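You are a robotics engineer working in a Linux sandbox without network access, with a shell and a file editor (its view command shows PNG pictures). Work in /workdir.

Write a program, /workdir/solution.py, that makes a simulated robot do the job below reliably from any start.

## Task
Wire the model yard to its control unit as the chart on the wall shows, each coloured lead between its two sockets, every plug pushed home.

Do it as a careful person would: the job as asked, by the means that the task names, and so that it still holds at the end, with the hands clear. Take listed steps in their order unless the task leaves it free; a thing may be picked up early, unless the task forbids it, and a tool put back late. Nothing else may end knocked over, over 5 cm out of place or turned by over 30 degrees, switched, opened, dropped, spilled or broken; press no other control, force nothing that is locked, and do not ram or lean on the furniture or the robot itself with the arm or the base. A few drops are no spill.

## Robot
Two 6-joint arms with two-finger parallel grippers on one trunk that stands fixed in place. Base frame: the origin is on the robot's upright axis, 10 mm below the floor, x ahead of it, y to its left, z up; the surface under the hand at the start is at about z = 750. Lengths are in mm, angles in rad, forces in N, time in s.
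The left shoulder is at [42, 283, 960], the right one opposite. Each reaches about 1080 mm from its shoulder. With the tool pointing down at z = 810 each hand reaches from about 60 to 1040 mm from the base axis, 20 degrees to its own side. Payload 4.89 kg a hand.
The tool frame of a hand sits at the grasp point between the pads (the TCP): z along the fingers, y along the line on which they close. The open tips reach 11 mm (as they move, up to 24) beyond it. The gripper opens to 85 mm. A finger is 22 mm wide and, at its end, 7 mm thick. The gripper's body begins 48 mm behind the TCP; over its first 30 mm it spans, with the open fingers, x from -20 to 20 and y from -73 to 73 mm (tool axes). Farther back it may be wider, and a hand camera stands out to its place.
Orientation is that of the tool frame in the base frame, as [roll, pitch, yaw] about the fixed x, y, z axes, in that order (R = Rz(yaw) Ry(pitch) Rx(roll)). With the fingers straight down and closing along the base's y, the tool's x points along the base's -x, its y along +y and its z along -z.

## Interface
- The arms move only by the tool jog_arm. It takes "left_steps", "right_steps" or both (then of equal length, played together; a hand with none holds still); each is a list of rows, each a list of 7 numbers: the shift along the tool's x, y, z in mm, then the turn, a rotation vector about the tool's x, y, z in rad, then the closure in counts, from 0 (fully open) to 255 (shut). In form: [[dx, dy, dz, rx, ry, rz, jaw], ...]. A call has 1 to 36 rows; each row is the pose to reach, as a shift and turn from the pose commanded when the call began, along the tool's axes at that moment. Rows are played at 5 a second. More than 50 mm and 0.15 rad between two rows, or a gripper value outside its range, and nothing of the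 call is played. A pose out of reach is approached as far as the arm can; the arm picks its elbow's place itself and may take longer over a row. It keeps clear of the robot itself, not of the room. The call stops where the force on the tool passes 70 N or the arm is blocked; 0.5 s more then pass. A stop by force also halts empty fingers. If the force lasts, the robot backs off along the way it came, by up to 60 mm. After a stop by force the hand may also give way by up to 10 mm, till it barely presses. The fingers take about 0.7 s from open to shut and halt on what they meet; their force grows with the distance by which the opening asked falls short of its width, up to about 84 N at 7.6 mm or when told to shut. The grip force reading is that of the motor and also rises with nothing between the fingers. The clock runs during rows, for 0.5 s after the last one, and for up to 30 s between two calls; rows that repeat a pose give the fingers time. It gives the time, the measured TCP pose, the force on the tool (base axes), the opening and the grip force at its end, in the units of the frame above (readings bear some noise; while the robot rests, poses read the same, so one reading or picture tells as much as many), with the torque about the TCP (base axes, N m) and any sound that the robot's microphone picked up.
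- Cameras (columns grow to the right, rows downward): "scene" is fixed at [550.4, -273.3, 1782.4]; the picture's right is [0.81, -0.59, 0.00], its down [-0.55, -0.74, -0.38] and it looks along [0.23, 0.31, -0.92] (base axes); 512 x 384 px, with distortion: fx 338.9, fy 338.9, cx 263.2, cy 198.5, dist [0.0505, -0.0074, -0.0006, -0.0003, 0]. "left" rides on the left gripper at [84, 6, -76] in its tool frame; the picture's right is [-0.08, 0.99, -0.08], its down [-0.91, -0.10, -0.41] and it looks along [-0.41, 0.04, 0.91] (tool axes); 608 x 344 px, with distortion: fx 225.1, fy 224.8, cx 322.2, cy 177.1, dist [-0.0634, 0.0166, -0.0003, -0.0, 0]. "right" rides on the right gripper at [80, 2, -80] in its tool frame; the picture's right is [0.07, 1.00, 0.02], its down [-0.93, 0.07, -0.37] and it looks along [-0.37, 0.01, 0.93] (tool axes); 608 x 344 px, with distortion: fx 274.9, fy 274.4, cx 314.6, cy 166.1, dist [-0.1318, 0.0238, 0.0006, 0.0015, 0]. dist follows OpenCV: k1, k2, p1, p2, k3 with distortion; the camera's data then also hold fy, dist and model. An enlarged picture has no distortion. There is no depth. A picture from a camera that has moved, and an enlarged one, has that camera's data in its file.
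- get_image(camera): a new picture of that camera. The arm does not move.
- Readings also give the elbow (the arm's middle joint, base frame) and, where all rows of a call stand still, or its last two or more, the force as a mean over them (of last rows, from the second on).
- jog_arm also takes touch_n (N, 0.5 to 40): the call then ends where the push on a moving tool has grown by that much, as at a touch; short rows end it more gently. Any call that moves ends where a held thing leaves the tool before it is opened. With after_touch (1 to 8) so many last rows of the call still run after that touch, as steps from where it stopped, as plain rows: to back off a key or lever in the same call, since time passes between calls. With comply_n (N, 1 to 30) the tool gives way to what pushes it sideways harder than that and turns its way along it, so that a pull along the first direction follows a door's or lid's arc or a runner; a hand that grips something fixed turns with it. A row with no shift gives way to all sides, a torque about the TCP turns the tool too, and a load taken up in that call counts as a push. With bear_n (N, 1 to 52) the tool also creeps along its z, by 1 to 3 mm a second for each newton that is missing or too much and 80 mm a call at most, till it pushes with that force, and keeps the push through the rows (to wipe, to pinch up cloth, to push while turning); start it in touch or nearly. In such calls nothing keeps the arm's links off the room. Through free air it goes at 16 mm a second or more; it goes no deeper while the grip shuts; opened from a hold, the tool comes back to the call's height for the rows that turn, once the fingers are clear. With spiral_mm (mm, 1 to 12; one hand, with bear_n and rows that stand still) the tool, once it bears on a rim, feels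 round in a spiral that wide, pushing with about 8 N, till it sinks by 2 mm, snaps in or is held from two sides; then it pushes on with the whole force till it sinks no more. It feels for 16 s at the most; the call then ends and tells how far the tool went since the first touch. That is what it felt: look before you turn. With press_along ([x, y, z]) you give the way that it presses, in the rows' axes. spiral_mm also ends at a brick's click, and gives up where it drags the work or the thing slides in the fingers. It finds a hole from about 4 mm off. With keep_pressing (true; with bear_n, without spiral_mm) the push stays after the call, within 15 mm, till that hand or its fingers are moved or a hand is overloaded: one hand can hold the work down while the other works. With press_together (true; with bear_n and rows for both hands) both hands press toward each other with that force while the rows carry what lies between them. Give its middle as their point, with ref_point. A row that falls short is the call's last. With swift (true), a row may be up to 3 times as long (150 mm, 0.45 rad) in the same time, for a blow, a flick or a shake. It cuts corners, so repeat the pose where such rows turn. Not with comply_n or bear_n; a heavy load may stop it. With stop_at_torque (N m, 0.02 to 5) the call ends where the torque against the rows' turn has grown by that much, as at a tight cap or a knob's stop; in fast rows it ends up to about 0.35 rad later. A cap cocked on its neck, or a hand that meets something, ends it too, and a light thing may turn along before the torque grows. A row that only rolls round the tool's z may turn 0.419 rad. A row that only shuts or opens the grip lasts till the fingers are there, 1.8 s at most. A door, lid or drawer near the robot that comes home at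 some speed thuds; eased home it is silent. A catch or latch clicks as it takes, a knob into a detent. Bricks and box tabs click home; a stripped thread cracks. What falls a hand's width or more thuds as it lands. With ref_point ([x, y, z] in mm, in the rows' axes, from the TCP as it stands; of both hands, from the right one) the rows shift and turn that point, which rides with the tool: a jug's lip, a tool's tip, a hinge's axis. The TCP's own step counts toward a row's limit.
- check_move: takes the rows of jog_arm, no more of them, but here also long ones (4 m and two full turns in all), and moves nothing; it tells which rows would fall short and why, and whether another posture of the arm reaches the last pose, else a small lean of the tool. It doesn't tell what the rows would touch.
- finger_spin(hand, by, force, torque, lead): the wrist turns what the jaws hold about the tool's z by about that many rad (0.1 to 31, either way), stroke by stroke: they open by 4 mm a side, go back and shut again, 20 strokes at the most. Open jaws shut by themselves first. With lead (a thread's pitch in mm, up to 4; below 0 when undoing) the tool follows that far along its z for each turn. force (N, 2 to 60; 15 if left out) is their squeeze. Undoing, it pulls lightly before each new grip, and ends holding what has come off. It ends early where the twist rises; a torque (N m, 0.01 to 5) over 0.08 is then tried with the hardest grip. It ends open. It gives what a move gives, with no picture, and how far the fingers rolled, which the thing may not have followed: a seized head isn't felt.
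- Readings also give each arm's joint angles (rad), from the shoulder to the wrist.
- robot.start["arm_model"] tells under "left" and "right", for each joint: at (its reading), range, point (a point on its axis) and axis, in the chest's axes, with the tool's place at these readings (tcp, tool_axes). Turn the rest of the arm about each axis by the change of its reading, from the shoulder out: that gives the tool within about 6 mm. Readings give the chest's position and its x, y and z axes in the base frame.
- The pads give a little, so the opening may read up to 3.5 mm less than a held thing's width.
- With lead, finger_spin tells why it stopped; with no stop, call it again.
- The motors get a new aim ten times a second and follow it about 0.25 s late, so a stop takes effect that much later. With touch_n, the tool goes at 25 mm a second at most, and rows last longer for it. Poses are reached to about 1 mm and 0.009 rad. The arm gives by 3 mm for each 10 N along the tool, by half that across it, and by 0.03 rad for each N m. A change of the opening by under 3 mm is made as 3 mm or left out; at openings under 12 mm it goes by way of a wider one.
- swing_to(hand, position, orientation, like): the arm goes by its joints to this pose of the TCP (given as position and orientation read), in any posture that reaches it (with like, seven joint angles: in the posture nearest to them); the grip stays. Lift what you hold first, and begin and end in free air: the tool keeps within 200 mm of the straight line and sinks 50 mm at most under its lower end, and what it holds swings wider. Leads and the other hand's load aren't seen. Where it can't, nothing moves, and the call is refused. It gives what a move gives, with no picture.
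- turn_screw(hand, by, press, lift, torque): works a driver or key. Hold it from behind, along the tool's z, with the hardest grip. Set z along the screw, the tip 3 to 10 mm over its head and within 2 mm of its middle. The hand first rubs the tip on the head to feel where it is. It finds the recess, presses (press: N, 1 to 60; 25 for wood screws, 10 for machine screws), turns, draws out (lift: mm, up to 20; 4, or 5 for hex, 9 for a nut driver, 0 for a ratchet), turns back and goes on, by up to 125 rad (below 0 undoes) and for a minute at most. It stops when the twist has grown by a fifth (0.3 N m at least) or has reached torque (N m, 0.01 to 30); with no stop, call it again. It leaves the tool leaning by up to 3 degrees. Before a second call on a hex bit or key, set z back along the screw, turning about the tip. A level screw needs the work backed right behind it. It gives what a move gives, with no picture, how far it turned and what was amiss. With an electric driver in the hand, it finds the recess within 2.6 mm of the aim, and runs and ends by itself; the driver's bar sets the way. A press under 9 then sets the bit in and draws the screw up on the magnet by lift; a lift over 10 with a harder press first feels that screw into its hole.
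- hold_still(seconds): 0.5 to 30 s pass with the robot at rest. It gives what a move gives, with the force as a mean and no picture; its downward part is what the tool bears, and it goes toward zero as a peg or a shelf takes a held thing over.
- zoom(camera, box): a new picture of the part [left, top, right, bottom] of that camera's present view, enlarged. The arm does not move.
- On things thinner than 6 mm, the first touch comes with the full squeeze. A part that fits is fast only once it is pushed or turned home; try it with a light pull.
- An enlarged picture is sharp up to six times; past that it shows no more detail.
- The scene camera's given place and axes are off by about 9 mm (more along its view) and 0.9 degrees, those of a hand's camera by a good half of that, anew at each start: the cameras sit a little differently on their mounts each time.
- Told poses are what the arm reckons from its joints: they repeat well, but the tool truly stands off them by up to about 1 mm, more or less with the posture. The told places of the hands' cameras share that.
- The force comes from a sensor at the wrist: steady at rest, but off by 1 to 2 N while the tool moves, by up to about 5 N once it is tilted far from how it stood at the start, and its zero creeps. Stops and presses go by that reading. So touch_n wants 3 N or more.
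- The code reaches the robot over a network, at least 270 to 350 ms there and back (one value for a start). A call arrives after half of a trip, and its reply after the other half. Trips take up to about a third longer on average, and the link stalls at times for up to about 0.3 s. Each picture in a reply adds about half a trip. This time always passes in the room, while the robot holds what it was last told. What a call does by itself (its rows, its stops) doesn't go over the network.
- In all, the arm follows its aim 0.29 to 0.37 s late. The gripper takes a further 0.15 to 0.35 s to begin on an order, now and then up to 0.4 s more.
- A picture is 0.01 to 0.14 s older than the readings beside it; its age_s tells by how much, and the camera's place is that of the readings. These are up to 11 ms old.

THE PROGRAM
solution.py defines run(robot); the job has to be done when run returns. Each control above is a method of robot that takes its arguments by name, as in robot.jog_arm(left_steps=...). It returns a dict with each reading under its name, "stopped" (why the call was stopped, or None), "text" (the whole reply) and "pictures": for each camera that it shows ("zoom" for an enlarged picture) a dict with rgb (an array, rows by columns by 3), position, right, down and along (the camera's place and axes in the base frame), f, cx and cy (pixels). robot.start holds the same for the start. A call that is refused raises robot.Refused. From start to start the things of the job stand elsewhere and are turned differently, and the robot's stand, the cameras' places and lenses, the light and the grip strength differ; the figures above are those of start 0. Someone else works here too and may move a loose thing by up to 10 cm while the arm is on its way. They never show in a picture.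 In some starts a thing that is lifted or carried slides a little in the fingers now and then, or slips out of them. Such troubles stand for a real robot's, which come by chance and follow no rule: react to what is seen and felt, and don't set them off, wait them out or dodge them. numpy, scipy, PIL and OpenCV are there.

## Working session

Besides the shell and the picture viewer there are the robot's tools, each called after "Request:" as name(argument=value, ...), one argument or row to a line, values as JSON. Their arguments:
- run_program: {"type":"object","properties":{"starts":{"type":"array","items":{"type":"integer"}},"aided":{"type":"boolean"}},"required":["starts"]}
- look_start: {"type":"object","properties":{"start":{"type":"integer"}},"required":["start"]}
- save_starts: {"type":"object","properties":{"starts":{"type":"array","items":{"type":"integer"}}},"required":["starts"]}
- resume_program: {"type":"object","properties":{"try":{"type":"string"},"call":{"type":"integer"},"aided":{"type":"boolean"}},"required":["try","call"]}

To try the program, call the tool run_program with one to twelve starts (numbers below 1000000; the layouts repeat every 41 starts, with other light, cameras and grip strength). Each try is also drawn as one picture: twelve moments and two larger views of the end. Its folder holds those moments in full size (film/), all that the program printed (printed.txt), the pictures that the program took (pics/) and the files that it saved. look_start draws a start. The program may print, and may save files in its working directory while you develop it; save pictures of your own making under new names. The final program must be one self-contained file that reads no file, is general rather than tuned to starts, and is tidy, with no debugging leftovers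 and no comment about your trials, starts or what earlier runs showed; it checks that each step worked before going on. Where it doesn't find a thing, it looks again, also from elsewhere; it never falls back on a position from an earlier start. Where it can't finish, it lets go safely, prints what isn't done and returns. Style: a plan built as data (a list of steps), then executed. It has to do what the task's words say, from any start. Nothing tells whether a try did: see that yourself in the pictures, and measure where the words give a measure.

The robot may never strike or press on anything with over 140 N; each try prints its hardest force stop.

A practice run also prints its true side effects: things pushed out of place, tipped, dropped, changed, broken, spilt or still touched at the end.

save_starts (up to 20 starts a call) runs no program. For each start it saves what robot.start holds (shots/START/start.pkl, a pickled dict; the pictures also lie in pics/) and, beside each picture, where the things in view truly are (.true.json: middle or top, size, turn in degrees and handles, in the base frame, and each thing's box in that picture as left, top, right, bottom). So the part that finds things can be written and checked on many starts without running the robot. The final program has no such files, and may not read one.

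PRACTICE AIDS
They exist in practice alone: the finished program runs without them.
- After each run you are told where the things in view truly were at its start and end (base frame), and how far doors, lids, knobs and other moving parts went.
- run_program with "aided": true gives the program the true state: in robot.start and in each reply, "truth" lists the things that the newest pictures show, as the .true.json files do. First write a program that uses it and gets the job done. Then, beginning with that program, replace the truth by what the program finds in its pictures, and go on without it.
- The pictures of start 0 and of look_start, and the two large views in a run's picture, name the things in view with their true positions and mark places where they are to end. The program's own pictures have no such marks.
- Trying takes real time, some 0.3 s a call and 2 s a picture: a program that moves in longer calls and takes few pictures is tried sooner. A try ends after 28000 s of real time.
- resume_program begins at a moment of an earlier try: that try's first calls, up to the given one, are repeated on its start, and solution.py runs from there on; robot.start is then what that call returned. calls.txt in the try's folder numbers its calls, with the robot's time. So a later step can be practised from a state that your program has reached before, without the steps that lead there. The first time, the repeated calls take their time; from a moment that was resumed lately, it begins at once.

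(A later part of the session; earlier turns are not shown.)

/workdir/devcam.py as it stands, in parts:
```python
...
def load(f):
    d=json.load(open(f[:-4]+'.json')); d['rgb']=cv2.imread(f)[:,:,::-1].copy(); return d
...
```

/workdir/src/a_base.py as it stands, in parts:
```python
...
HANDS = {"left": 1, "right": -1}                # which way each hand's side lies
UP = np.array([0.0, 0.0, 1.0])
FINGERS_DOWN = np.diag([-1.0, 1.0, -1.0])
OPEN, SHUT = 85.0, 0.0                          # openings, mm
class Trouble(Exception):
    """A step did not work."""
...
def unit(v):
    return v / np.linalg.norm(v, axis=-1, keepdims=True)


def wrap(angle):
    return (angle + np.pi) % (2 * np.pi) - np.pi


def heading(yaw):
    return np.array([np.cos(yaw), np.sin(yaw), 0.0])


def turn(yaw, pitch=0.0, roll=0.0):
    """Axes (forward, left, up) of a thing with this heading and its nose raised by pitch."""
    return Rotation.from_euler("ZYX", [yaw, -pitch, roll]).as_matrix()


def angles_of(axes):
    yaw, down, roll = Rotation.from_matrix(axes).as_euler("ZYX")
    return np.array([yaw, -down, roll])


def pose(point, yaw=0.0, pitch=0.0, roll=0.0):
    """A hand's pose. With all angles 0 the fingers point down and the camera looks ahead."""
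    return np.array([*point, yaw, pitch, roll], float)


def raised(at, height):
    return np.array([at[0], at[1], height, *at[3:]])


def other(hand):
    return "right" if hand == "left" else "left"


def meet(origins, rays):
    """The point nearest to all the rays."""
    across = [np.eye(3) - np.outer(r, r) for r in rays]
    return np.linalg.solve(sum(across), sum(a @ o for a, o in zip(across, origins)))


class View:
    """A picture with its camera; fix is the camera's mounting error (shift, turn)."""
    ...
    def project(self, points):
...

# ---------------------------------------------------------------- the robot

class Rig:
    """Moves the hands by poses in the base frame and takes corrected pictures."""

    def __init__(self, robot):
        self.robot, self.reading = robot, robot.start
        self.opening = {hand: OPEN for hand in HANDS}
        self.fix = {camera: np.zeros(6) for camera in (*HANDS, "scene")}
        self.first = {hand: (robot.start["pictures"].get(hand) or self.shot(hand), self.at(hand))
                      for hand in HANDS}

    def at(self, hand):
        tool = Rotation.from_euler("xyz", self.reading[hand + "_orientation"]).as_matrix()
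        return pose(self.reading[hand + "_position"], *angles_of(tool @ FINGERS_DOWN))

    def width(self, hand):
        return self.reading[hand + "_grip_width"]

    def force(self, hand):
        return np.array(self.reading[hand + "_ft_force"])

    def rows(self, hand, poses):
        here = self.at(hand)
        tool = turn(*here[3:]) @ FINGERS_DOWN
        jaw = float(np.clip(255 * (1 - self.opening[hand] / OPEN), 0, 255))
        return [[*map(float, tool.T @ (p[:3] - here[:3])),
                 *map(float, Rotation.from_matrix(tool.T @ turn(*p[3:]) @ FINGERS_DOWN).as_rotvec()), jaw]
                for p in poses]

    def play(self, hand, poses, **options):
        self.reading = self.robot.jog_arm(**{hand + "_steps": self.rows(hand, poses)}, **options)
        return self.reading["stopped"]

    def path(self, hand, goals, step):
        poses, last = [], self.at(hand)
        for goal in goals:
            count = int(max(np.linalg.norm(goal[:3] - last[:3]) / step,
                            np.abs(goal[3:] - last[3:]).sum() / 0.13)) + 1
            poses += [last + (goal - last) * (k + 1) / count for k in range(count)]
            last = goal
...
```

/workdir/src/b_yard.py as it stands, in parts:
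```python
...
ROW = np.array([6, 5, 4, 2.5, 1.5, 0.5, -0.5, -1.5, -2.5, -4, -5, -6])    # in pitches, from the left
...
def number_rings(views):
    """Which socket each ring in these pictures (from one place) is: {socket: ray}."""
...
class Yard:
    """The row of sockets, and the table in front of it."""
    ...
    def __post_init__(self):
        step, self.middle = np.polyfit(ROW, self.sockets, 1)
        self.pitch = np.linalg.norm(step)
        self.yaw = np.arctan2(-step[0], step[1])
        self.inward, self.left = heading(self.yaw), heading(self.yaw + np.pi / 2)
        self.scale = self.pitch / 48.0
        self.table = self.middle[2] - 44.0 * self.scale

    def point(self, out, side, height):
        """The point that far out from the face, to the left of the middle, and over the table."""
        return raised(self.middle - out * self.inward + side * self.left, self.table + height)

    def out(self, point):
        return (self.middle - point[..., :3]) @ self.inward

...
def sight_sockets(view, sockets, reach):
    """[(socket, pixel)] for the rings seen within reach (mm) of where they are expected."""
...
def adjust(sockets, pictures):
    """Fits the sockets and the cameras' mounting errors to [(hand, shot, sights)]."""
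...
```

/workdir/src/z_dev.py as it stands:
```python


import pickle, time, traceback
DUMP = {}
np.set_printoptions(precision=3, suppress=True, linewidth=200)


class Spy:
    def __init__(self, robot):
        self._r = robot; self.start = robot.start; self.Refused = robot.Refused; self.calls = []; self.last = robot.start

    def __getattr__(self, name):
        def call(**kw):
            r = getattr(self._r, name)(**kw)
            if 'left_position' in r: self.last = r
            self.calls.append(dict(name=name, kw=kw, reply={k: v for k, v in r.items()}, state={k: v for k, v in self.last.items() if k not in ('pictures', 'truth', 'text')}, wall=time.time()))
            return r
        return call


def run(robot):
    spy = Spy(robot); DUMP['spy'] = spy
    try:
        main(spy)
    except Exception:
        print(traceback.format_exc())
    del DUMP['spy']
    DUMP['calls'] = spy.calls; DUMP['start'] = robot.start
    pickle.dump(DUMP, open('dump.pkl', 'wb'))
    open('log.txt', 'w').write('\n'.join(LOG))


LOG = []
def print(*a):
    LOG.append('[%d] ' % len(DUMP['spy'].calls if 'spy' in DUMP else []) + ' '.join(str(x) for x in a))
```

View /workdir/view/m.png

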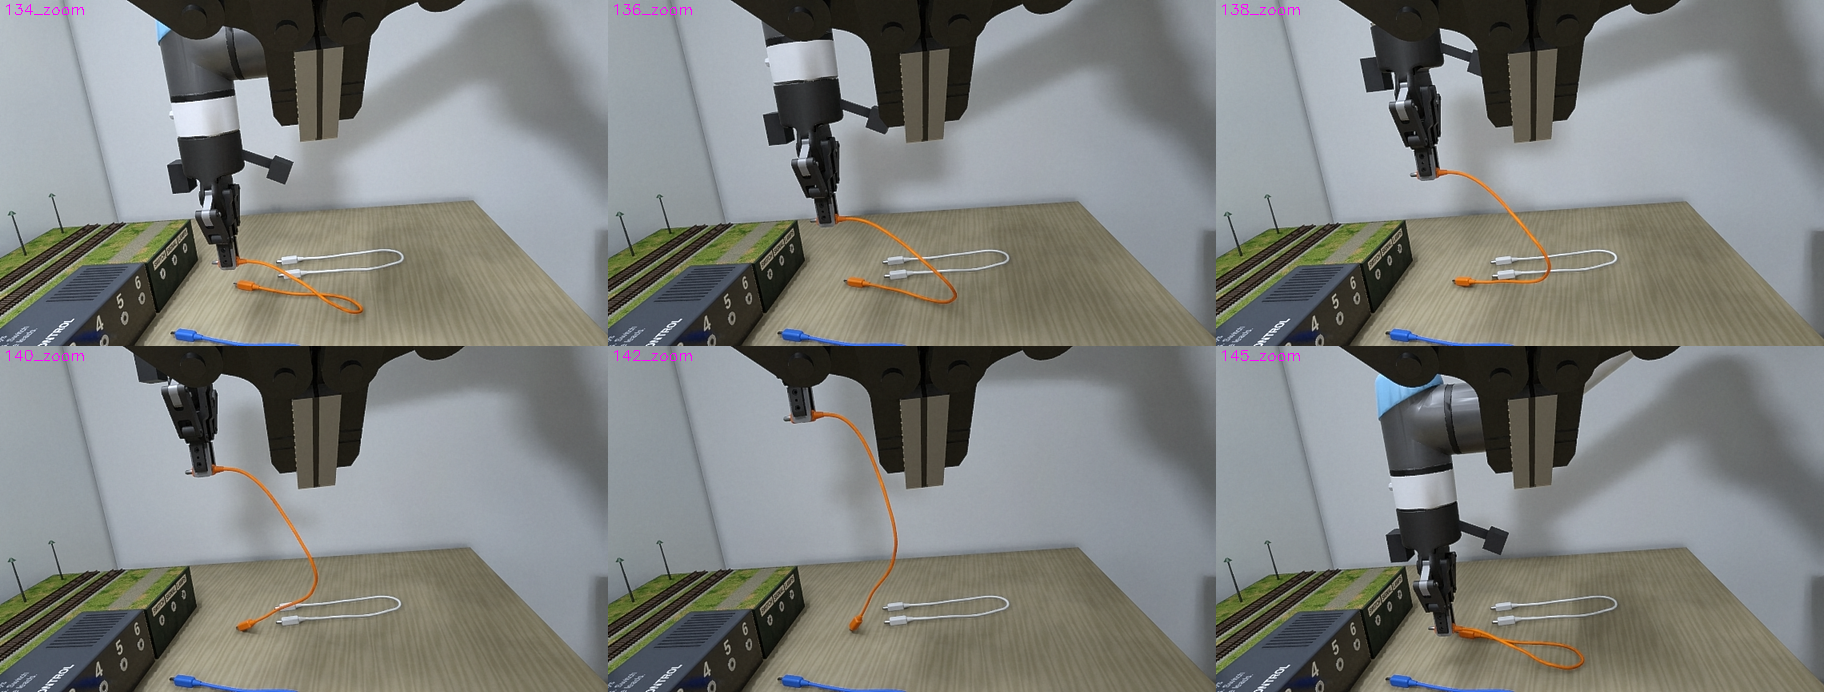

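```bash
cd /workdir; python3 - <<'EOF'
s=open('src/a_base.py').read()
i=s.index('# ---------------------------------------------------------------- the robot')
s=s[:i]+'''# ---------------------------------------------------------------- the robot

class Arm:
    """Where an arm's wrist stands for a pose of its hand."""

    def __init__(self, model, chest, side):
        base, _, _, elbow, wrist, offset, flange = np.array(model["point"], float)
        axes, tcp = np.array(model["axis"], float), np.array(model["tcp"], float)
        self.base, self.side = base + chest, side
        self.span = sum(np.linalg.norm(np.cross(link, axes[1])) for link in (elbow - base, wrist - elbow))
        self.inset = abs((offset - base) @ axes[1])
        self.setback = abs((flange - offset) @ axes[5])
        self.length = abs((tcp - offset) @ axes[6])
        self.twist = model["range"][-1][1]

    def wrist(self, at):
        """The forearm's end and the last joint's angle."""
        forward, _, up = turn(*at[3:]).T
        knuckle = at[:3] + self.length * up
        way = (knuckle - self.base)[:2]
        plane = np.arctan2(way[1], way[0]) + self.side * np.arcsin(min(1.0, self.inset / np.linalg.norm(way)))
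        left = heading(plane + np.pi / 2)
        ahead = unit(np.cross(left, up))
        twist = np.arctan2(np.cross(ahead, forward) @ up, ahead @ forward)
        twist += 2 * np.pi * np.round((at[3] - plane - twist) / (2 * np.pi))
        return knuckle - self.setback * ahead + self.side * self.inset * left, twist

    def reaches(self, at):
        wrist, twist = self.wrist(at)
        return 0.3 < np.linalg.norm(wrist - self.base) / self.span < 0.975 and abs(twist) < self.twist - 0.07


class Rig:
    """Moves the hands by poses in the base frame and takes corrected pictures."""

    def __init__(self, robot):
        self.robot, self.reading, self.sounds = robot, robot.start, []
        self.arms = {hand: Arm(robot.start["arm_model"][hand], np.array(robot.start["chest position"]), side)
                     for hand, side in HANDS.items()}
        self.opening = {hand: OPEN for hand in HANDS}
        self.aim = {hand: np.zeros(6) for hand in HANDS}
        self.aim = {hand: self.at(hand) for hand in HANDS}
        self.fix = {hand: np.zeros(6) for hand in HANDS}
        self.first = {hand: (robot.start["pictures"].get(hand) or self.shot(hand), self.at(hand))
                      for hand in HANDS}

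    def at(self, hand):
        tool = Rotation.from_euler("xyz", self.reading[hand + "_orientation"]).as_matrix()
        yaw, pitch, roll = angles_of(tool @ FINGERS_DOWN)
        return pose(self.reading[hand + "_position"], self.aim[hand][3] + wrap(yaw - self.aim[hand][3]), pitch, roll)

    def width(self, hand):
        return self.reading[hand + "_grip_width"]

    def force(self, hand):
        return np.array(self.reading.get(hand + "_mean force", self.reading[hand + "_ft_force"]))

    def rows(self, hand, poses):
        aim = self.aim[hand]
        tool = turn(*aim[3:]) @ FINGERS_DOWN
        jaw = float(np.clip(255 * (1 - self.opening[hand] / OPEN), 0, 255))
        return [[*map(float, tool.T @ (p[:3] - aim[:3])),
                 *map(float, Rotation.from_matrix(tool.T @ turn(*p[3:]) @ FINGERS_DOWN).as_rotvec()), jaw]
                for p in poses]

    def play(self, poses, **options):
        """Plays {hand: poses}; gives the reason if the call was stopped."""
        steps = {hand + "_steps": self.rows(hand, rows) for hand, rows in poses.items()}
        self.reading = self.robot.jog_arm(**steps, **options)
        self.sounds.append(str(self.reading.get("heard", "")))
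        for hand, rows in poses.items():
            self.aim[hand] = rows[-1]
            if self.reading["stopped"] or np.linalg.norm(self.at(hand)[:3] - rows[-1][:3]) > 9:
                self.aim[hand] = self.at(hand)
        return self.reading["stopped"]

    def path(self, hand, goals, step):
        poses, last = [], self.aim[hand]
        for goal in goals:
            count = int(max(np.linalg.norm(goal[:3] - last[:3]) / step,
                            np.linalg.norm(goal[3:] - last[3:]) / 0.12)) + 1
            poses += [last + (goal - last) * (k + 1) / count for k in range(count)]
            last = goal
        return poses

    def move_all(self, goals, step=40.0, **options):
        """Takes each hand through its goals on straight lines; gives the reason if stopped."""
        paths = {hand: self.path(hand, way, step) for hand, way in goals.items()}
        count = max(map(len, paths.values()))
        for start in range(0, count, 24):
            part = range(start, min(start + 24, count))
            stopped = self.play({hand: [way[min(k, len(way) - 1)] for k in part] for hand, way in paths.items()},
                                **options)
            if stopped:
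                return stopped
        return None

    def move(self, hand, *goals, opening=None, **options):
        if opening is not None:
            self.opening[hand] = opening
        return self.move_all({hand: goals}, **options)

    def settle(self, hand, goal):
        """Takes out what a free hand still stands off its goal."""
        for _ in range(3):
            if np.linalg.norm(self.at(hand)[:3] - goal[:3]) < 0.45:
                break
            self.aim[hand] = pose(self.at(hand)[:3], *self.aim[hand][3:])
            self.play({hand: [goal]})

    def grip(self, hand, opening):
        self.opening[hand] = opening
        self.play({hand: [self.aim[hand]] * 2})
        return self.width(hand)

    def shot(self, camera):
        return self.robot.get_image(camera=camera)["pictures"][camera]

    def camera(self, hand, at=None):
        """The hand's camera as it stands with the hand at this pose (its picture is stale)."""
        shot, then = self.first[hand]
        at = self.at(hand) if at is None else at
        since = turn(*at[3:]) @ turn(*then[3:]).T
        moved = {key: since @ shot[key] for key in ("right", "down", "along")}
        moved["position"] = at[:3] + since @ (shot["position"] - then[:3])
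        return View({**shot, **moved}, self.fix[hand])

    def zoom(self, hand, box):
        reply = self.robot.zoom(camera=hand, box=[int(edge) for edge in box])
        return View(reply["pictures"]["zoom"], self.fix[hand])

    def look(self, hand, points=None, margin=6):
        """A new picture; with points, enlarged around them."""
        if points is None:
            return View(self.shot(hand), self.fix[hand])
        camera = self.camera(hand)
        pixels = camera.project(points).reshape(-1, 2)
        low = np.clip(pixels.min(0) - margin, 0, camera.size - 40)
        return self.zoom(hand, [*low, *np.clip(pixels.max(0) + margin, low + 40, camera.size)])

    def facing(self, hand, point, distance, yaw, slant):
        """The pose from which the camera looks straight at the point, slant (rad) ahead of straight down."""
        along = self.camera(hand, np.zeros(6)).axes[:, 2]
        pitch = slant - np.arctan2(along[0], -along[2])
        camera = self.camera(hand, pose(np.zeros(3), yaw, pitch))
        return pose(point - distance * camera.axes[:, 2] - camera.origin, yaw, pitch)
'''
open('src/a_base.py','w').write(s)
s=open('src/b_yard.py').read()
s=s.replace('self.pitch / 48.0','self.pitch / 50.0').replace('44.0 * self.scale','45.0 * self.scale')
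open('src/b_yard.py','w').write(s)
EOF
cat > src/x_exp3.py <<'EOF'


class Job:
    def __init__(self, robot):
        self.rig = Rig(robot)
        self.yard = None

    def find_yard(self):
        rig = self.rig
        rig.opening = {hand: SHUT for hand in HANDS}
        for ahead, shift, pitch in ((560, -60, 0.55), (500, -60, 0.6), (620, -100, 0.55), (560, 20, 0.45)):
            rays, origins = [], []
            rig.move_all({hand: [pose([ahead, shift + 190 * side, 1040], 0, pitch)] for hand, side in HANDS.items()})
            for hand in HANDS:
                views = [rig.zoom(hand, [left, 90, left + 280, 250]) for left in (50, 280)]
                rays.append(number_rings(views))
                origins.append(views[0].origin)
            both = sorted(set(rays[0]) & set(rays[1]))
            if len(both) >= 4:
                step, middle = np.polyfit(ROW[both], [meet(origins, [r[k] for r in rays]) for k in both], 1)
                self.yard = Yard(middle + np.outer(ROW, step))
                if 0.8 < self.yard.scale < 1.2:
                    DUMP['wall'] = {h: rig.shot(h) for h in HANDS}
                    return
        raise Trouble("the row of sockets was not found")

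    def park(self, hand):
        self.rig.move(hand, pose([430, 330 if hand == "left" else -330, 1040]))

    def calibrate(self):
        rig, yard, pictures = self.rig, self.yard, []
        DUMP['labels'] = []
        for hand, side in HANDS.items():
            self.park(other(hand))
            for along, distance, yaw, slant in (
                    (4.5, 230, 0, 0.95), (3.5, 230, -0.7, 0.7), (4.0, 210, 0, 0.45), (2.5, 230, 0.7, 0.7),
                    (1.0, 230, 0, 0.95), (1.0, 230, -0.7, 0.7), (2.0, 330, 0, 0.8)):
                target = yard.middle + side * along * yard.pitch * yard.left
                options = [rig.facing(hand, target, distance, yard.yaw + side * yaw, slant + more) for more in np.arange(0, 0.45, 0.05)]
                options = [at for at in options if rig.arms[hand].reaches(at)]
                if not options:
                    print('skip', hand, along, yaw); continue
                st = rig.move(hand, options[0])
                print(hand, rig.at(hand) - options[0], st, 'wrist side %.0f' % yard.side(rig.arms[hand].wrist(options[0])[0]), rig.arms[hand].wrist(options[0])[1], rig.reading[hand + '_joint angles'])
                view = rig.look(hand, yard.sockets[np.abs(ROW - side * along) <= distance / 90], 20)
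                sights = sight_sockets(view, yard.sockets, 22)
                if sights:
                    pictures.append((hand, view.shot, sights))
                if slant == 0.95:
                    ks = np.flatnonzero(np.abs(ROW - side * (along + 0.5)) < 1.1)
                    DUMP['labels'].append((hand, ks, rig.look(hand, [yard.sockets[ks] + 28 * yard.left + 35 * UP, yard.sockets[ks] - 28 * yard.left], 15).shot))
        sockets, fix, miss = adjust(yard.sockets, pictures)
        DUMP['cal'] = (yard.sockets, pictures)
        print('cal', [len(p[2]) for p in pictures], miss, fix)
        rig.fix.update(fix)
        self.yard = Yard(sockets)
        DUMP['fix'] = fix; DUMP['sockets'] = sockets


def main(robot):
    job = Job(robot); rig = job.rig
    job.find_yard(); job.calibrate(); yard = job.yard
    h = 'right'
    rig.move(h, rig.facing(h, yard.point(-270, -40, 280), 560, yard.yaw, 1.5), opening=OPEN)
    DUMP['chart'] = [rig.shot(h), rig.look(h, [yard.point(-270, 240, 60), yard.point(-270, -240, 330), yard.point(-270, -240, 60), yard.point(-270, 240, 330)]).shot]
    rig.opening[h] = SHUT
    DUMP['tiles'] = []
    for near, far, aim, slant in ((0, 260, 50, 0.4), (230, 490, 290, 0.1)):
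        st = rig.move_all({hand: [rig.facing(hand, yard.point(aim, 210 * side, 0), 400, yard.yaw, slant)] for hand, side in HANDS.items()})
        print('tile', st, [rig.at(h) - rig.aim[h] for h in HANDS], [rig.arms[h].reaches(rig.aim[h]) for h in HANDS])
        for hand, side in HANDS.items():
            DUMP['tiles'].append((hand, rig.look(hand, [yard.point(o, s * side, 0) for o in (near, far) for s in (-25, 450)], 0).shot))
    DUMP['touch'] = {}
    for h, side in HANDS.items():
        pts = np.array([c for t in robot.start['truth'] if 'corners' in t for c in t['corners']])
        cands = [yard.point(o, s * side, 0) for o in range(50, 110, 10) for s in range(150, 330, 10)]
        cands = [c for c in cands if rig.arms[h].reaches(pose(c + 60 * UP))] or [yard.point(450, 200 * side, 0)]
        c = max(cands, key=lambda c: np.linalg.norm(pts + 20 * yard.inward - c, axis=1).min() - 0.5 * yard.out(c))
        spot = pose(c + 60 * UP, yard.yaw)
        rig.move(h, raised(spot, yard.table + 100), raised(spot, yard.table + 30))
        f0 = rig.force(h)
        st = rig.move(h, raised(spot, yard.table + 15), step=0.7, touch_n=4)
        DUMP['touch'][h] = rig.at(h)[2] + 0.3 * (rig.force(h) - f0)[2]
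        print('touch', h, rig.at(h)[2], rig.force(h) - f0, bool(st))
        rig.move(h, raised(spot, yard.table + 100))
EOF
cat src/a_base.py src/b_yard.py src/x_exp3.py src/z_dev.py > solution.py; python3 -c "
import solution as S, pickle, numpy as np
d=pickle.load(open('shots/0/start.pkl','rb'))
for h,s in S.HANDS.items():
    a=S.Arm(d['arm_model'][h],np.array(d['chest position']),s); print(vars(a), a.wrist(S.pose(d[h+'_position'])), d['arm_model'][h]['point'][4])
"
```

```text
{'base': array([ 60. , 420.1, 960.1]), 'side': 1, 'span': np.float64(817.0120842822939), 'inset': np.float64(133.98373999999998), 'setback': np.float64(99.97610000000003), 'length': np.float64(242.03199), 'twist': 3.05433} (array([ 433.174,  369.914, 1313.332]), np.float64(0.13368306957188789)) [431.8, 363.1, 353.5]
{'base': array([  60. , -419.9,  960.1]), 'side': -1, 'span': np.float64(817.1326977943047), 'inset': np.float64(133.95588999999998), 'setback': np.float64(100.00814000000003), 'length': np.float64(242.07743999999997), 'twist': 3.05433} (array([ 494.471, -358.95 , 1294.577]), np.float64(-0.13937484082559098)) [493.1, -352.0, 334.4]
```

Request:
run_program(
  starts=[0,1,2,3,4,5,6,7,8,9,10,11],
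  aided=true,
)

```text
start 0: the program ran to its end; ended at 79 s after 56 calls; force stops 0; side effects: none; picture: runs/007_start0/film.png
truly, at the start (base frame, mm): green lead middle [583.0, 282.0, 752.0]; green plug middle [695.0, 267.0, 756.0], turned -112.0 degrees; green plug middle [675.0, 215.0, 756.0], turned -112.0 degrees; red lead middle [594.0, 66.0, 752.0]; red plug middle [692.0, 124.0, 756.0], turned -74.0 degrees; red plug middle [708.0, 71.0, 756.0], turned -74.0 degrees; yellow lead middle [630.0, -17.0, 752.0]; yellow plug middle [748.0, 36.0, 756.0], turned -71.0 degrees; yellow plug middle [725.0, -37.0, 756.0], turned -76.0 degrees; blue lead middle [710.0, -90.0, 752.0]; blue plug middle [821.0, -68.0, 756.0], turned -93.0 degrees; blue plug middle [818.0, -125.0, 756.0], turned -96.0 degrees; orange lead middle [650.0, -241.0, 752.0]; orange plug middle [751.0, -188.0, 756.0], turned -77.0 degrees; orange plug middle [764.0, -243.0, 756.0], turned -77.0 degrees; white lead middle [629.0, -368.0, 752.0]
truly, at the end (base frame, mm): green lead middle [583.0, 282.0, 752.0]; green plug middle [695.0, 267.0, 756.0], turned -112.0 degrees; green plug middle [675.0, 215.0, 756.0], turned -112.0 degrees; red lead middle [594.0, 66.0, 752.0]; red plug middle [692.0, 124.0, 756.0], turned -74.0 degrees; red plug middle [708.0, 71.0, 756.0], turned -74.0 degrees; yellow lead middle [630.0, -17.0, 752.0]; yellow plug middle [748.0, 36.0, 756.0], turned -71.0 degrees; yellow plug middle [725.0, -37.0, 756.0], turned -76.0 degrees; blue lead middle [710.0, -90.0, 752.0]; blue plug middle [821.0, -68.0, 756.0], turned -93.0 degrees; blue plug middle [818.0, -125.0, 756.0], turned -96.0 degrees; orange lead middle [650.0, -241.0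, 752.0]; orange plug middle [751.0, -188.0, 756.0], turned -77.0 degrees; orange plug middle [764.0, -243.0, 756.0], turned -77.0 degrees; white lead middle [629.0, -368.0, 752.0]

start 1: the program ran to its end; ended at 77 s after 56 calls; force stops 0; side effects: none; picture: runs/007_start1/film.png
truly, at the start (base frame, mm): green lead middle [472.0, 231.0, 749.0]; green plug middle [584.0, 218.0, 752.0], turned -111.0 degrees; green plug middle [564.0, 166.0, 752.0], turned -111.0 degrees; red lead middle [629.0, 226.0, 752.0]; red plug middle [736.0, 193.0, 752.0], turned -122.0 degrees; red plug middle [706.0, 146.0, 752.0], turned -122.0 degrees; yellow lead middle [553.0, 48.0, 749.0]; yellow plug middle [664.0, 59.0, 752.0], turned -97.0 degrees; yellow plug middle [658.0, 3.0, 752.0], turned -98.0 degrees; blue lead middle [552.0, -38.0, 749.0]; blue plug middle [666.0, -44.0, 752.0], turned -109.0 degrees; blue plug middle [647.0, -97.0, 752.0], turned -109.0 degrees; orange lead middle [489.0, -222.0, 749.0]; orange plug middle [585.0, -165.0, 752.0], turned -74.0 degrees; orange plug middle [601.0, -219.0, 752.0], turned -74.0 degrees; white lead middle [579.0, -353.0, 749.0]
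truly, at the end (base frame, mm): green lead middle [472.0, 231.0, 749.0]; green plug middle [584.0, 218.0, 752.0], turned -111.0 degrees; green plug middle [564.0, 166.0, 752.0], turned -111.0 degrees; red lead middle [629.0, 226.0, 752.0]; red plug middle [736.0, 193.0, 752.0], turned -122.0 degrees; red plug middle [706.0, 146.0, 752.0], turned -122.0 degrees; yellow lead middle [553.0, 48.0, 749.0]; yellow plug middle [664.0, 59.0, 752.0], turned -97.0 degrees; yellow plug middle [658.0, 3.0, 752.0], turned -98.0 degrees; blue lead middle [552.0, -38.0, 749.0]; blue plug middle [666.0, -44.0, 752.0], turned -109.0 degrees; blue plug middle [647.0, -97.0, 752.0], turned -109.0 degrees; orange lead middle [489.0, -222.0, 749.0]; orange plug middle [585.0, -165.0, 752.0], turned -74.0 degrees; orange plug middle [601.0, -219.0, 752.0], turned -74.0 degrees; white lead middle [579.0, -353.0, 749.0]

start 2: the program ran to its end; ended at 78 s after 56 calls; force stops 0; side effects: none; picture: runs/007_start2/film.png
truly, at the start (base frame, mm): green lead middle [742.0, 218.0, 748.0]; green plug middle [841.0, 163.0, 752.0], turned -133.0 degrees; green plug middle [803.0, 122.0, 752.0], turned -133.0 degrees; red lead middle [660.0, 48.0, 749.0]; red plug middle [765.0, 7.0, 752.0], turned -126.0 degrees; red plug middle [732.0, -39.0, 752.0], turned -127.0 degrees; yellow lead middle [738.0, -55.0, 748.0]; yellow plug middle [841.0, -102.0, 752.0], turned -129.0 degrees; yellow plug middle [805.0, -146.0, 752.0], turned -129.0 degrees; blue lead middle [686.0, -277.0, 748.0]; blue plug middle [786.0, -225.0, 752.0], turned -77.0 degrees; blue plug middle [799.0, -280.0, 752.0], turned -77.0 degrees; orange lead middle [586.0, -315.0, 749.0];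 orange plug middle [695.0, -284.0, 752.0], turned -84.0 degrees; orange plug middle [695.0, -325.0, 752.0], turned -82.0 degrees; white lead middle [593.0, -418.0, 764.0]
truly, at the end (base frame, mm): green lead middle [742.0, 218.0, 748.0]; green plug middle [841.0, 163.0, 752.0], turned -133.0 degrees; green plug middle [803.0, 122.0, 752.0], turned -133.0 degrees; red lead middle [660.0, 48.0, 749.0]; red plug middle [765.0, 7.0, 752.0], turned -126.0 degrees; red plug middle [732.0, -39.0, 752.0], turned -127.0 degrees; yellow lead middle [738.0, -55.0, 748.0]; yellow plug middle [841.0, -102.0, 752.0], turned -129.0 degrees; yellow plug middle [805.0, -146.0, 752.0], turned -129.0 degrees; blue lead middle [686.0, -277.0, 748.0]; blue plug middle [786.0, -225.0, 752.0], turned -77.0 degrees; blue plug middle [799.0, -280.0, 752.0], turned -77.0 degrees; orange lead middle [586.0, -315.0, 749.0]; orange plug middle [695.0, -284.0, 752.0], turned -84.0 degrees; orange plug middle [695.0, -325.0, 752.0], turned -82.0 degrees; white lead middle [593.0, -418.0, 764.0]

start 3: the program ran to its end; ended at 82 s after 56 calls; force stops 0; side effects: none; picture: runs/007_start3/film.png
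truly, at the start (base frame, mm): green lead middle [628.0, 298.0, 740.0]; green plug middle [741.0, 313.0, 743.0], turned -97.0 degrees; green plug middle [734.0, 257.0, 743.0], turned -97.0 degrees; red lead middle [677.0, 138.0, 740.0]; red plug middle [764.0, 164.0, 743.0], turned -59.0 degrees; red plug middle [792.0, 116.0, 743.0], turned -59.0 degrees; yellow lead middle [612.0, 87.0, 740.0]; yellow plug middle [723.0, 111.0, 743.0], turned -92.0 degrees; yellow plug middle [721.0, 55.0, 743.0], turned -92.0 degrees; blue lead middle [664.0, -84.0, 740.0]; blue plug middle [766.0, -39.0, 743.0], turned -76.0 degrees; blue plug middle [779.0, -93.0, 743.0], turned -76.0 degrees; orange lead middle [566.0, -170.0, 740.0]; orange plug middle [669.0, -123.0, 743.0], turned -80.0 degrees; orange plug middle [679.0, -179.0, 743.0], turned -80.0 degrees; white lead middle [561.0, -339.0, 740.0]
truly, at the end (base frame, mm): green lead middle [628.0, 298.0, 740.0]; green plug middle [741.0, 313.0, 743.0], turned -97.0 degrees; green plug middle [734.0, 257.0, 743.0], turned -97.0 degrees; red lead middle [677.0, 138.0, 740.0]; red plug middle [764.0, 164.0, 743.0], turned -59.0 degrees; red plug middle [792.0, 116.0, 743.0], turned -59.0 degrees; yellow lead middle [612.0, 87.0, 740.0]; yellow plug middle [723.0, 111.0, 743.0], turned -92.0 degrees; yellow plug middle [721.0, 55.0, 743.0], turned -92.0 degrees; blue lead middle [664.0, -84.0, 740.0]; blue plug middle [766.0, -39.0, 743.0], turned -76.0 degrees; blue plug middle [779.0, -93.0, 743.0], turned -76.0 degrees; orange lead middle [566.0, -170.0, 740.0]; orange plug middle [669.0, -123.0, 743.0], turned -80.0 degrees; orange plug middle [679.0, -179.0, 743.0], turned -80.0 degrees; white lead middle [561.0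, -339.0, 740.0]

start 4: the program ran to its end; ended at 82 s after 56 calls; force stops 0; side effects: none; picture: runs/007_start4/film.png
truly, at the start (base frame, mm): green lead middle [786.0, 172.0, 740.0]; green plug middle [886.0, 120.0, 743.0], turned -132.0 degrees; green plug middle [849.0, 78.0, 743.0], turned -132.0 degrees; red lead middle [653.0, -45.0, 740.0]; red plug middle [757.0, -2.0, 743.0], turned -82.0 degrees; red plug middle [765.0, -57.0, 743.0], turned -82.0 degrees; yellow lead middle [700.0, -158.0, 740.0]; yellow plug middle [813.0, -145.0, 743.0], turned -94.0 degrees; yellow plug middle [803.0, -197.0, 743.0], turned -99.0 degrees; blue lead middle [665.0, -291.0, 745.0]; blue plug middle [769.0, -264.0, 746.0], turned 115.0 degrees; blue plug middle [766.0, -288.0, 745.0], turned 77.0 degrees; orange lead middle [713.0, -308.0, 740.0]; orange plug middle [825.0, -324.0, 743.0], turned -113.0 degrees; orange plug middle [802.0, -375.0, 743.0], turned -113.0 degrees; white lead middle [619.0, -429.0, 740.0]
truly, at the end (base frame, mm): green lead middle [786.0, 172.0, 740.0]; green plug middle [886.0, 120.0, 743.0], turned -132.0 degrees; green plug middle [849.0, 78.0, 743.0], turned -132.0 degrees; red lead middle [653.0, -45.0, 740.0]; red plug middle [757.0, -2.0, 743.0], turned -82.0 degrees; red plug middle [765.0, -57.0, 743.0], turned -82.0 degrees; yellow lead middle [700.0, -158.0, 740.0]; yellow plug middle [813.0, -145.0, 743.0], turned -94.0 degrees; yellow plug middle [803.0, -197.0, 743.0], turned -99.0 degrees; blue lead middle [665.0, -291.0, 745.0]; blue plug middle [769.0, -264.0, 746.0], turned 115.0 degrees; blue plug middle [766.0, -288.0, 745.0], turned 77.0 degrees; orange lead middle [713.0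, -308.0, 740.0]; orange plug middle [825.0, -324.0, 743.0], turned -113.0 degrees; orange plug middle [802.0, -375.0, 743.0], turned -113.0 degrees; white lead middle [619.0, -429.0, 740.0]

start 5: the program ran to its end; ended at 83 s after 56 calls; force stops 0; side effects: none; picture: runs/007_start5/film.png
truly, at the start (base frame, mm): green lead middle [588.0, 307.0, 749.0]; green plug middle [696.0, 276.0, 752.0], turned -121.0 degrees; green plug middle [667.0, 228.0, 752.0], turned -121.0 degrees; red lead middle [648.0, 165.0, 749.0]; red plug middle [756.0, 196.0, 752.0], turned -88.0 degrees; red plug middle [757.0, 140.0, 752.0], turned -88.0 degrees; yellow lead middle [643.0, -18.0, 749.0]; yellow plug middle [705.0, 76.0, 752.0], turned -48.0 degrees; yellow plug middle [743.0, 34.0, 752.0], turned -48.0 degrees; blue lead middle [603.0, -147.0, 749.0]; blue plug middle [671.0, -58.0, 752.0], turned -52.0 degrees; blue plug middle [705.0, -102.0, 752.0], turned -52.0 degrees; orange lead middle [587.0, -272.0, 749.0]; orange plug middle [684.0, -216.0, 752.0], turned -74.0 degrees; orange plug middle [700.0, -270.0, 752.0], turned -74.0 degrees; white lead middle [678.0, -349.0, 749.0]
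truly, at the end (base frame, mm): green lead middle [588.0, 307.0, 749.0]; green plug middle [696.0, 276.0, 752.0], turned -121.0 degrees; green plug middle [667.0, 228.0, 752.0], turned -121.0 degrees; red lead middle [648.0, 165.0, 749.0]; red plug middle [756.0, 196.0, 752.0], turned -88.0 degrees; red plug middle [757.0, 140.0, 752.0], turned -88.0 degrees; yellow lead middle [643.0, -18.0, 749.0]; yellow plug middle [705.0, 76.0, 752.0], turned -48.0 degrees; yellow plug middle [743.0, 34.0, 752.0], turned -48.0 degrees; blue lead middle [603.0, -147.0, 749.0]; blue plug middle [671.0, -58.0, 752.0], turned -52.0 degrees; blue plug middle [705.0, -102.0, 752.0], turned -52.0 degrees; orange lead middle [587.0, -272.0, 749.0]; orange plug middle [684.0, -216.0, 752.0], turned -74.0 degrees; orange plug middle [700.0, -270.0, 752.0], turned -74.0 degrees; white lead middle [678.0, -349.0, 749.0]

start 6: the program ran to its end; ended at 78 s after 56 calls; force stops 0; side effects: none; picture: runs/007_start6/film.png
truly, at the start (base frame, mm): green lead middle [711.0, 338.0, 741.0]; green plug middle [826.0, 347.0, 743.0], turned -101.0 degrees; green plug middle [813.0, 303.0, 743.0], turned -94.0 degrees; red lead middle [705.0, 257.0, 741.0]; red plug middle [805.0, 223.0, 743.0], turned -129.0 degrees; red plug middle [784.0, 168.0, 743.0], turned -125.0 degrees; yellow lead middle [631.0, 11.0, 740.0]; yellow plug middle [742.0, 24.0, 743.0], turned -98.0 degrees; yellow plug middle [735.0, -31.0, 743.0], turned -98.0 degrees; blue lead middle [696.0, -92.0, 740.0]; blue plug middle [808.0, -84.0, 743.0], turned -101.0 degrees; blue plug middle [798.0, -139.0, 743.0], turned -101.0 degrees; orange lead middle [599.0, -91.0, 741.0]; orange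 plug middle [711.0, -99.0, 743.0], turned -109.0 degrees; orange plug middle [693.0, -153.0, 743.0], turned -108.0 degrees; white lead middle [643.0, -395.0, 740.0]
truly, at the end (base frame, mm): green lead middle [711.0, 338.0, 741.0]; green plug middle [826.0, 347.0, 743.0], turned -101.0 degrees; green plug middle [813.0, 303.0, 743.0], turned -94.0 degrees; red lead middle [705.0, 257.0, 741.0]; red plug middle [805.0, 223.0, 743.0], turned -129.0 degrees; red plug middle [784.0, 168.0, 743.0], turned -125.0 degrees; yellow lead middle [631.0, 11.0, 740.0]; yellow plug middle [742.0, 24.0, 743.0], turned -98.0 degrees; yellow plug middle [735.0, -31.0, 743.0], turned -98.0 degrees; blue lead middle [696.0, -92.0, 740.0]; blue plug middle [808.0, -84.0, 743.0], turned -101.0 degrees; blue plug middle [798.0, -139.0, 743.0], turned -101.0 degrees; orange lead middle [599.0, -91.0, 741.0]; orange plug middle [711.0, -99.0, 743.0], turned -109.0 degrees; orange plug middle [693.0, -153.0, 743.0], turned -108.0 degrees; white lead middle [643.0, -395.0, 740.0]

start 7: the program ran to its end; ended at 77 s after 56 calls; force stops 0; side effects: none; picture: runs/007_start7/film.png
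truly, at the start (base frame, mm): green lead middle [579.0, 314.0, 738.0]; green plug middle [689.0, 287.0, 741.0], turned -118.0 degrees; green plug middle [662.0, 237.0, 741.0], turned -118.0 degrees; red lead middle [633.0, 189.0, 737.0]; red plug middle [740.0, 233.0, 741.0], turned -89.0 degrees; red plug middle [741.0, 177.0, 741.0], turned -89.0 degrees; yellow lead middle [628.0, 24.0, 739.0]; yellow plug middle [726.0, 79.0, 741.0], turned -75.0 degrees; yellow plug middle [742.0, 25.0, 741.0], turned -75.0 degrees; blue lead middle [624.0, -41.0, 738.0]; blue plug middle [727.0, -89.0, 741.0], turned -129.0 degrees; blue plug middle [691.0, -132.0, 741.0], turned -129.0 degrees; orange lead middle [528.0, -229.0, 738.0]; orange plug middle [611.0, -152.0, 741.0], turned -61.0 degrees; orange plug middle [638.0, -201.0, 741.0], turned -61.0 degrees; white lead middle [581.0, -386.0, 738.0]
truly, at the end (base frame, mm): green lead middle [579.0, 314.0, 738.0]; green plug middle [689.0, 287.0, 741.0], turned -118.0 degrees; green plug middle [662.0, 237.0, 741.0], turned -118.0 degrees; red lead middle [633.0, 189.0, 737.0]; red plug middle [740.0, 233.0, 741.0], turned -89.0 degrees; red plug middle [741.0, 177.0, 741.0], turned -89.0 degrees; yellow lead middle [628.0, 24.0, 739.0]; yellow plug middle [726.0, 79.0, 741.0], turned -75.0 degrees; yellow plug middle [742.0, 25.0, 741.0], turned -75.0 degrees; blue lead middle [624.0, -41.0, 738.0]; blue plug middle [727.0, -89.0, 741.0], turned -129.0 degrees; blue plug middle [691.0, -132.0, 741.0], turned -129.0 degrees; orange lead middle [528.0, -229.0, 738.0]; orange plug middle [611.0, -152.0, 741.0], turned -61.0 degrees; orange plug middle [638.0, -201.0, 741.0], turned -61.0 degrees; white lead middle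 [581.0, -386.0, 738.0]

start 8: the program ran to its end; ended at 80 s after 56 calls; force stops 0; side effects: none; picture: runs/007_start8/film.png
truly, at the start (base frame, mm): green lead middle [597.0, 263.0, 743.0]; green plug middle [708.0, 283.0, 746.0], turned -94.0 degrees; green plug middle [704.0, 227.0, 746.0], turned -94.0 degrees; red lead middle [628.0, 147.0, 743.0]; red plug middle [741.0, 151.0, 746.0], turned -103.0 degrees; red plug middle [728.0, 96.0, 746.0], turned -103.0 degrees; yellow lead middle [639.0, -55.0, 743.0]; yellow plug middle [736.0, 2.0, 746.0], turned -74.0 degrees; yellow plug middle [752.0, -52.0, 746.0], turned -74.0 degrees; blue lead middle [628.0, -147.0, 743.0]; blue plug middle [734.0, -109.0, 746.0], turned -85.0 degrees; blue plug middle [739.0, -164.0, 746.0], turned -85.0 degrees; orange lead middle [566.0, -171.0, 744.0]; orange plug middle [668.0, -124.0, 746.0], turned -80.0 degrees; orange plug middle [678.0, -179.0, 746.0], turned -80.0 degrees; white lead middle [670.0, -304.0, 743.0]
truly, at the end (base frame, mm): green lead middle [597.0, 263.0, 743.0]; green plug middle [708.0, 283.0, 746.0], turned -94.0 degrees; green plug middle [704.0, 227.0, 746.0], turned -94.0 degrees; red lead middle [628.0, 147.0, 743.0]; red plug middle [741.0, 151.0, 746.0], turned -103.0 degrees; red plug middle [728.0, 96.0, 746.0], turned -103.0 degrees; yellow lead middle [639.0, -55.0, 743.0]; yellow plug middle [736.0, 2.0, 746.0], turned -74.0 degrees; yellow plug middle [752.0, -52.0, 746.0], turned -74.0 degrees; blue lead middle [628.0, -147.0, 743.0]; blue plug middle [734.0, -109.0, 746.0], turned -85.0 degrees; blue plug middle [739.0, -164.0, 746.0], turned -85.0 degrees; orange lead middle [566.0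, -171.0, 744.0]; orange plug middle [668.0, -124.0, 746.0], turned -80.0 degrees; orange plug middle [678.0, -179.0, 746.0], turned -80.0 degrees; white lead middle [670.0, -304.0, 743.0]

start 9: the program ran to its end; ended at 84 s after 56 calls; force stops 0; side effects: none; picture: runs/007_start9/film.png
truly, at the start (base frame, mm): green lead middle [631.0, 67.0, 751.0]; green plug middle [728.0, 124.0, 754.0], turned -74.0 degrees; green plug middle [744.0, 70.0, 754.0], turned -74.0 degrees; red lead middle [723.0, -36.0, 752.0]; red plug middle [826.0, 10.0, 754.0], turned -81.0 degrees; red plug middle [836.0, -46.0, 754.0], turned -80.0 degrees; yellow lead middle [663.0, -76.0, 751.0]; yellow plug middle [772.0, -98.0, 755.0], turned -117.0 degrees; yellow plug middle [748.0, -151.0, 754.0], turned -117.0 degrees; blue lead middle [700.0, -179.0, 751.0]; blue plug middle [812.0, -189.0, 754.0], turned -110.0 degrees; blue plug middle [793.0, -242.0, 754.0], turned -110.0 degrees; orange lead middle [631.0, -335.0, 751.0]; orange plug middle [734.0, -292.0, 754.0], turned -81.0 degrees; orange plug middle [743.0, -347.0, 754.0], turned -81.0 degrees; white lead middle [541.0, -344.0, 752.0]
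truly, at the end (base frame, mm): green lead middle [631.0, 67.0, 751.0]; green plug middle [728.0, 124.0, 754.0], turned -74.0 degrees; green plug middle [744.0, 70.0, 754.0], turned -74.0 degrees; red lead middle [723.0, -36.0, 752.0]; red plug middle [826.0, 10.0, 754.0], turned -81.0 degrees; red plug middle [836.0, -46.0, 754.0], turned -80.0 degrees; yellow lead middle [663.0, -76.0, 751.0]; yellow plug middle [772.0, -98.0, 755.0], turned -117.0 degrees; yellow plug middle [748.0, -151.0, 754.0], turned -117.0 degrees; blue lead middle [700.0, -179.0, 751.0]; blue plug middle [812.0, -189.0, 754.0], turned -110.0 degrees; blue plug middle [793.0, -242.0, 754.0], turned -110.0 degrees; orange lead middle [631.0, -335.0, 751.0]; orange plug middle [734.0, -292.0, 754.0], turned -81.0 degrees; orange plug middle [743.0, -347.0, 754.0], turned -81.0 degrees; white lead middle [541.0, -344.0, 752.0]

start 10: the program ran to its end; ended at 82 s after 56 calls; force stops 0; side effects: none; picture: runs/007_start10/film.png
truly, at the start (base frame, mm): green lead middle [753.0, 162.0, 737.0]; green plug middle [854.0, 211.0, 740.0], turned -79.0 degrees; green plug middle [865.0, 156.0, 740.0], turned -79.0 degrees; red lead middle [640.0, 71.0, 737.0]; red plug middle [741.0, 20.0, 740.0], turned -131.0 degrees; red plug middle [704.0, -22.0, 740.0], turned -131.0 degrees; yellow lead middle [700.0, -87.0, 737.0]; yellow plug middle [812.0, -91.0, 740.0], turned -107.0 degrees; yellow plug middle [796.0, -145.0, 740.0], turned -107.0 degrees; blue lead middle [612.0, -135.0, 737.0]; blue plug middle [724.0, -143.0, 740.0], turned -109.0 degrees; blue plug middle [706.0, -196.0, 740.0], turned -109.0 degrees; orange lead middle [594.0, -241.0, 737.0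]; orange plug middle [701.0, -274.0, 740.0], turned -122.0 degrees; orange plug middle [671.0, -322.0, 740.0], turned -122.0 degrees; white lead middle [487.0, -310.0, 737.0]
truly, at the end (base frame, mm): green lead middle [753.0, 162.0, 737.0]; green plug middle [854.0, 211.0, 740.0], turned -79.0 degrees; green plug middle [865.0, 156.0, 740.0], turned -79.0 degrees; red lead middle [640.0, 71.0, 737.0]; red plug middle [741.0, 20.0, 740.0], turned -131.0 degrees; red plug middle [704.0, -22.0, 740.0], turned -131.0 degrees; yellow lead middle [700.0, -87.0, 737.0]; yellow plug middle [812.0, -91.0, 740.0], turned -107.0 degrees; yellow plug middle [796.0, -145.0, 740.0], turned -107.0 degrees; blue lead middle [612.0, -135.0, 737.0]; blue plug middle [724.0, -143.0, 740.0], turned -109.0 degrees; blue plug middle [706.0, -196.0, 740.0], turned -109.0 degrees; orange lead middle [594.0, -241.0, 737.0]; orange plug middle [701.0, -274.0, 740.0], turned -122.0 degrees; orange plug middle [671.0, -322.0, 740.0], turned -122.0 degrees; white lead middle [487.0, -310.0, 737.0]

start 11: the program ran to its end; ended at 84 s after 56 calls; force stops 0; side effects: none; picture: runs/007_start11/film.png
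truly, at the start (base frame, mm): green lead middle [683.0, 214.0, 735.0]; green plug middle [794.0, 191.0, 738.0], turned -116.0 degrees; green plug middle [769.0, 140.0, 738.0], turned -116.0 degrees; red lead middle [609.0, -20.0, 735.0]; red plug middle [704.0, 42.0, 738.0], turned -71.0 degrees; red plug middle [722.0, -11.0, 738.0], turned -71.0 degrees; yellow lead middle [592.0, -109.0, 735.0]; yellow plug middle [704.0, -76.0, 738.0], turned -84.0 degrees; yellow plug middle [699.0, -130.0, 738.0], turned -88.0 degrees; blue lead middle [612.0, -197.0, 735.0]; blue plug middle [725.0, -179.0, 738.0], turned -93.0 degrees; blue plug middle [718.0, -234.0, 738.0], turned -99.0 degrees; orange lead middle [652.0, -290.0, 735.0]; orange plug middle [757.0, -334.0, 738.0], turned -127.0 degrees; orange plug middle [723.0, -379.0, 738.0], turned -127.0 degrees; white lead middle [497.0, -421.0, 735.0]
truly, at the end (base frame, mm): green lead middle [683.0, 214.0, 735.0]; green plug middle [794.0, 191.0, 738.0], turned -116.0 degrees; green plug middle [769.0, 140.0, 738.0], turned -116.0 degrees; red lead middle [609.0, -20.0, 735.0]; red plug middle [704.0, 42.0, 738.0], turned -71.0 degrees; red plug middle [722.0, -11.0, 738.0], turned -71.0 degrees; yellow lead middle [592.0, -109.0, 735.0]; yellow plug middle [704.0, -76.0, 738.0], turned -84.0 degrees; yellow plug middle [699.0, -130.0, 738.0], turned -88.0 degrees; blue lead middle [612.0, -197.0, 735.0]; blue plug middle [725.0, -179.0, 738.0], turned -93.0 degrees; blue plug middle [718.0, -234.0, 738.0], turned -99.0 degrees; orange lead middle [652.0, -290.0, 735.0]; orange plug middle [757.0, -334.0, 738.0], turned -127.0 degrees; orange plug middle [723.0, -379.0, 738.0], turned -127.0 degrees;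 white lead middle [497.0, -421.0, 735.0]
```

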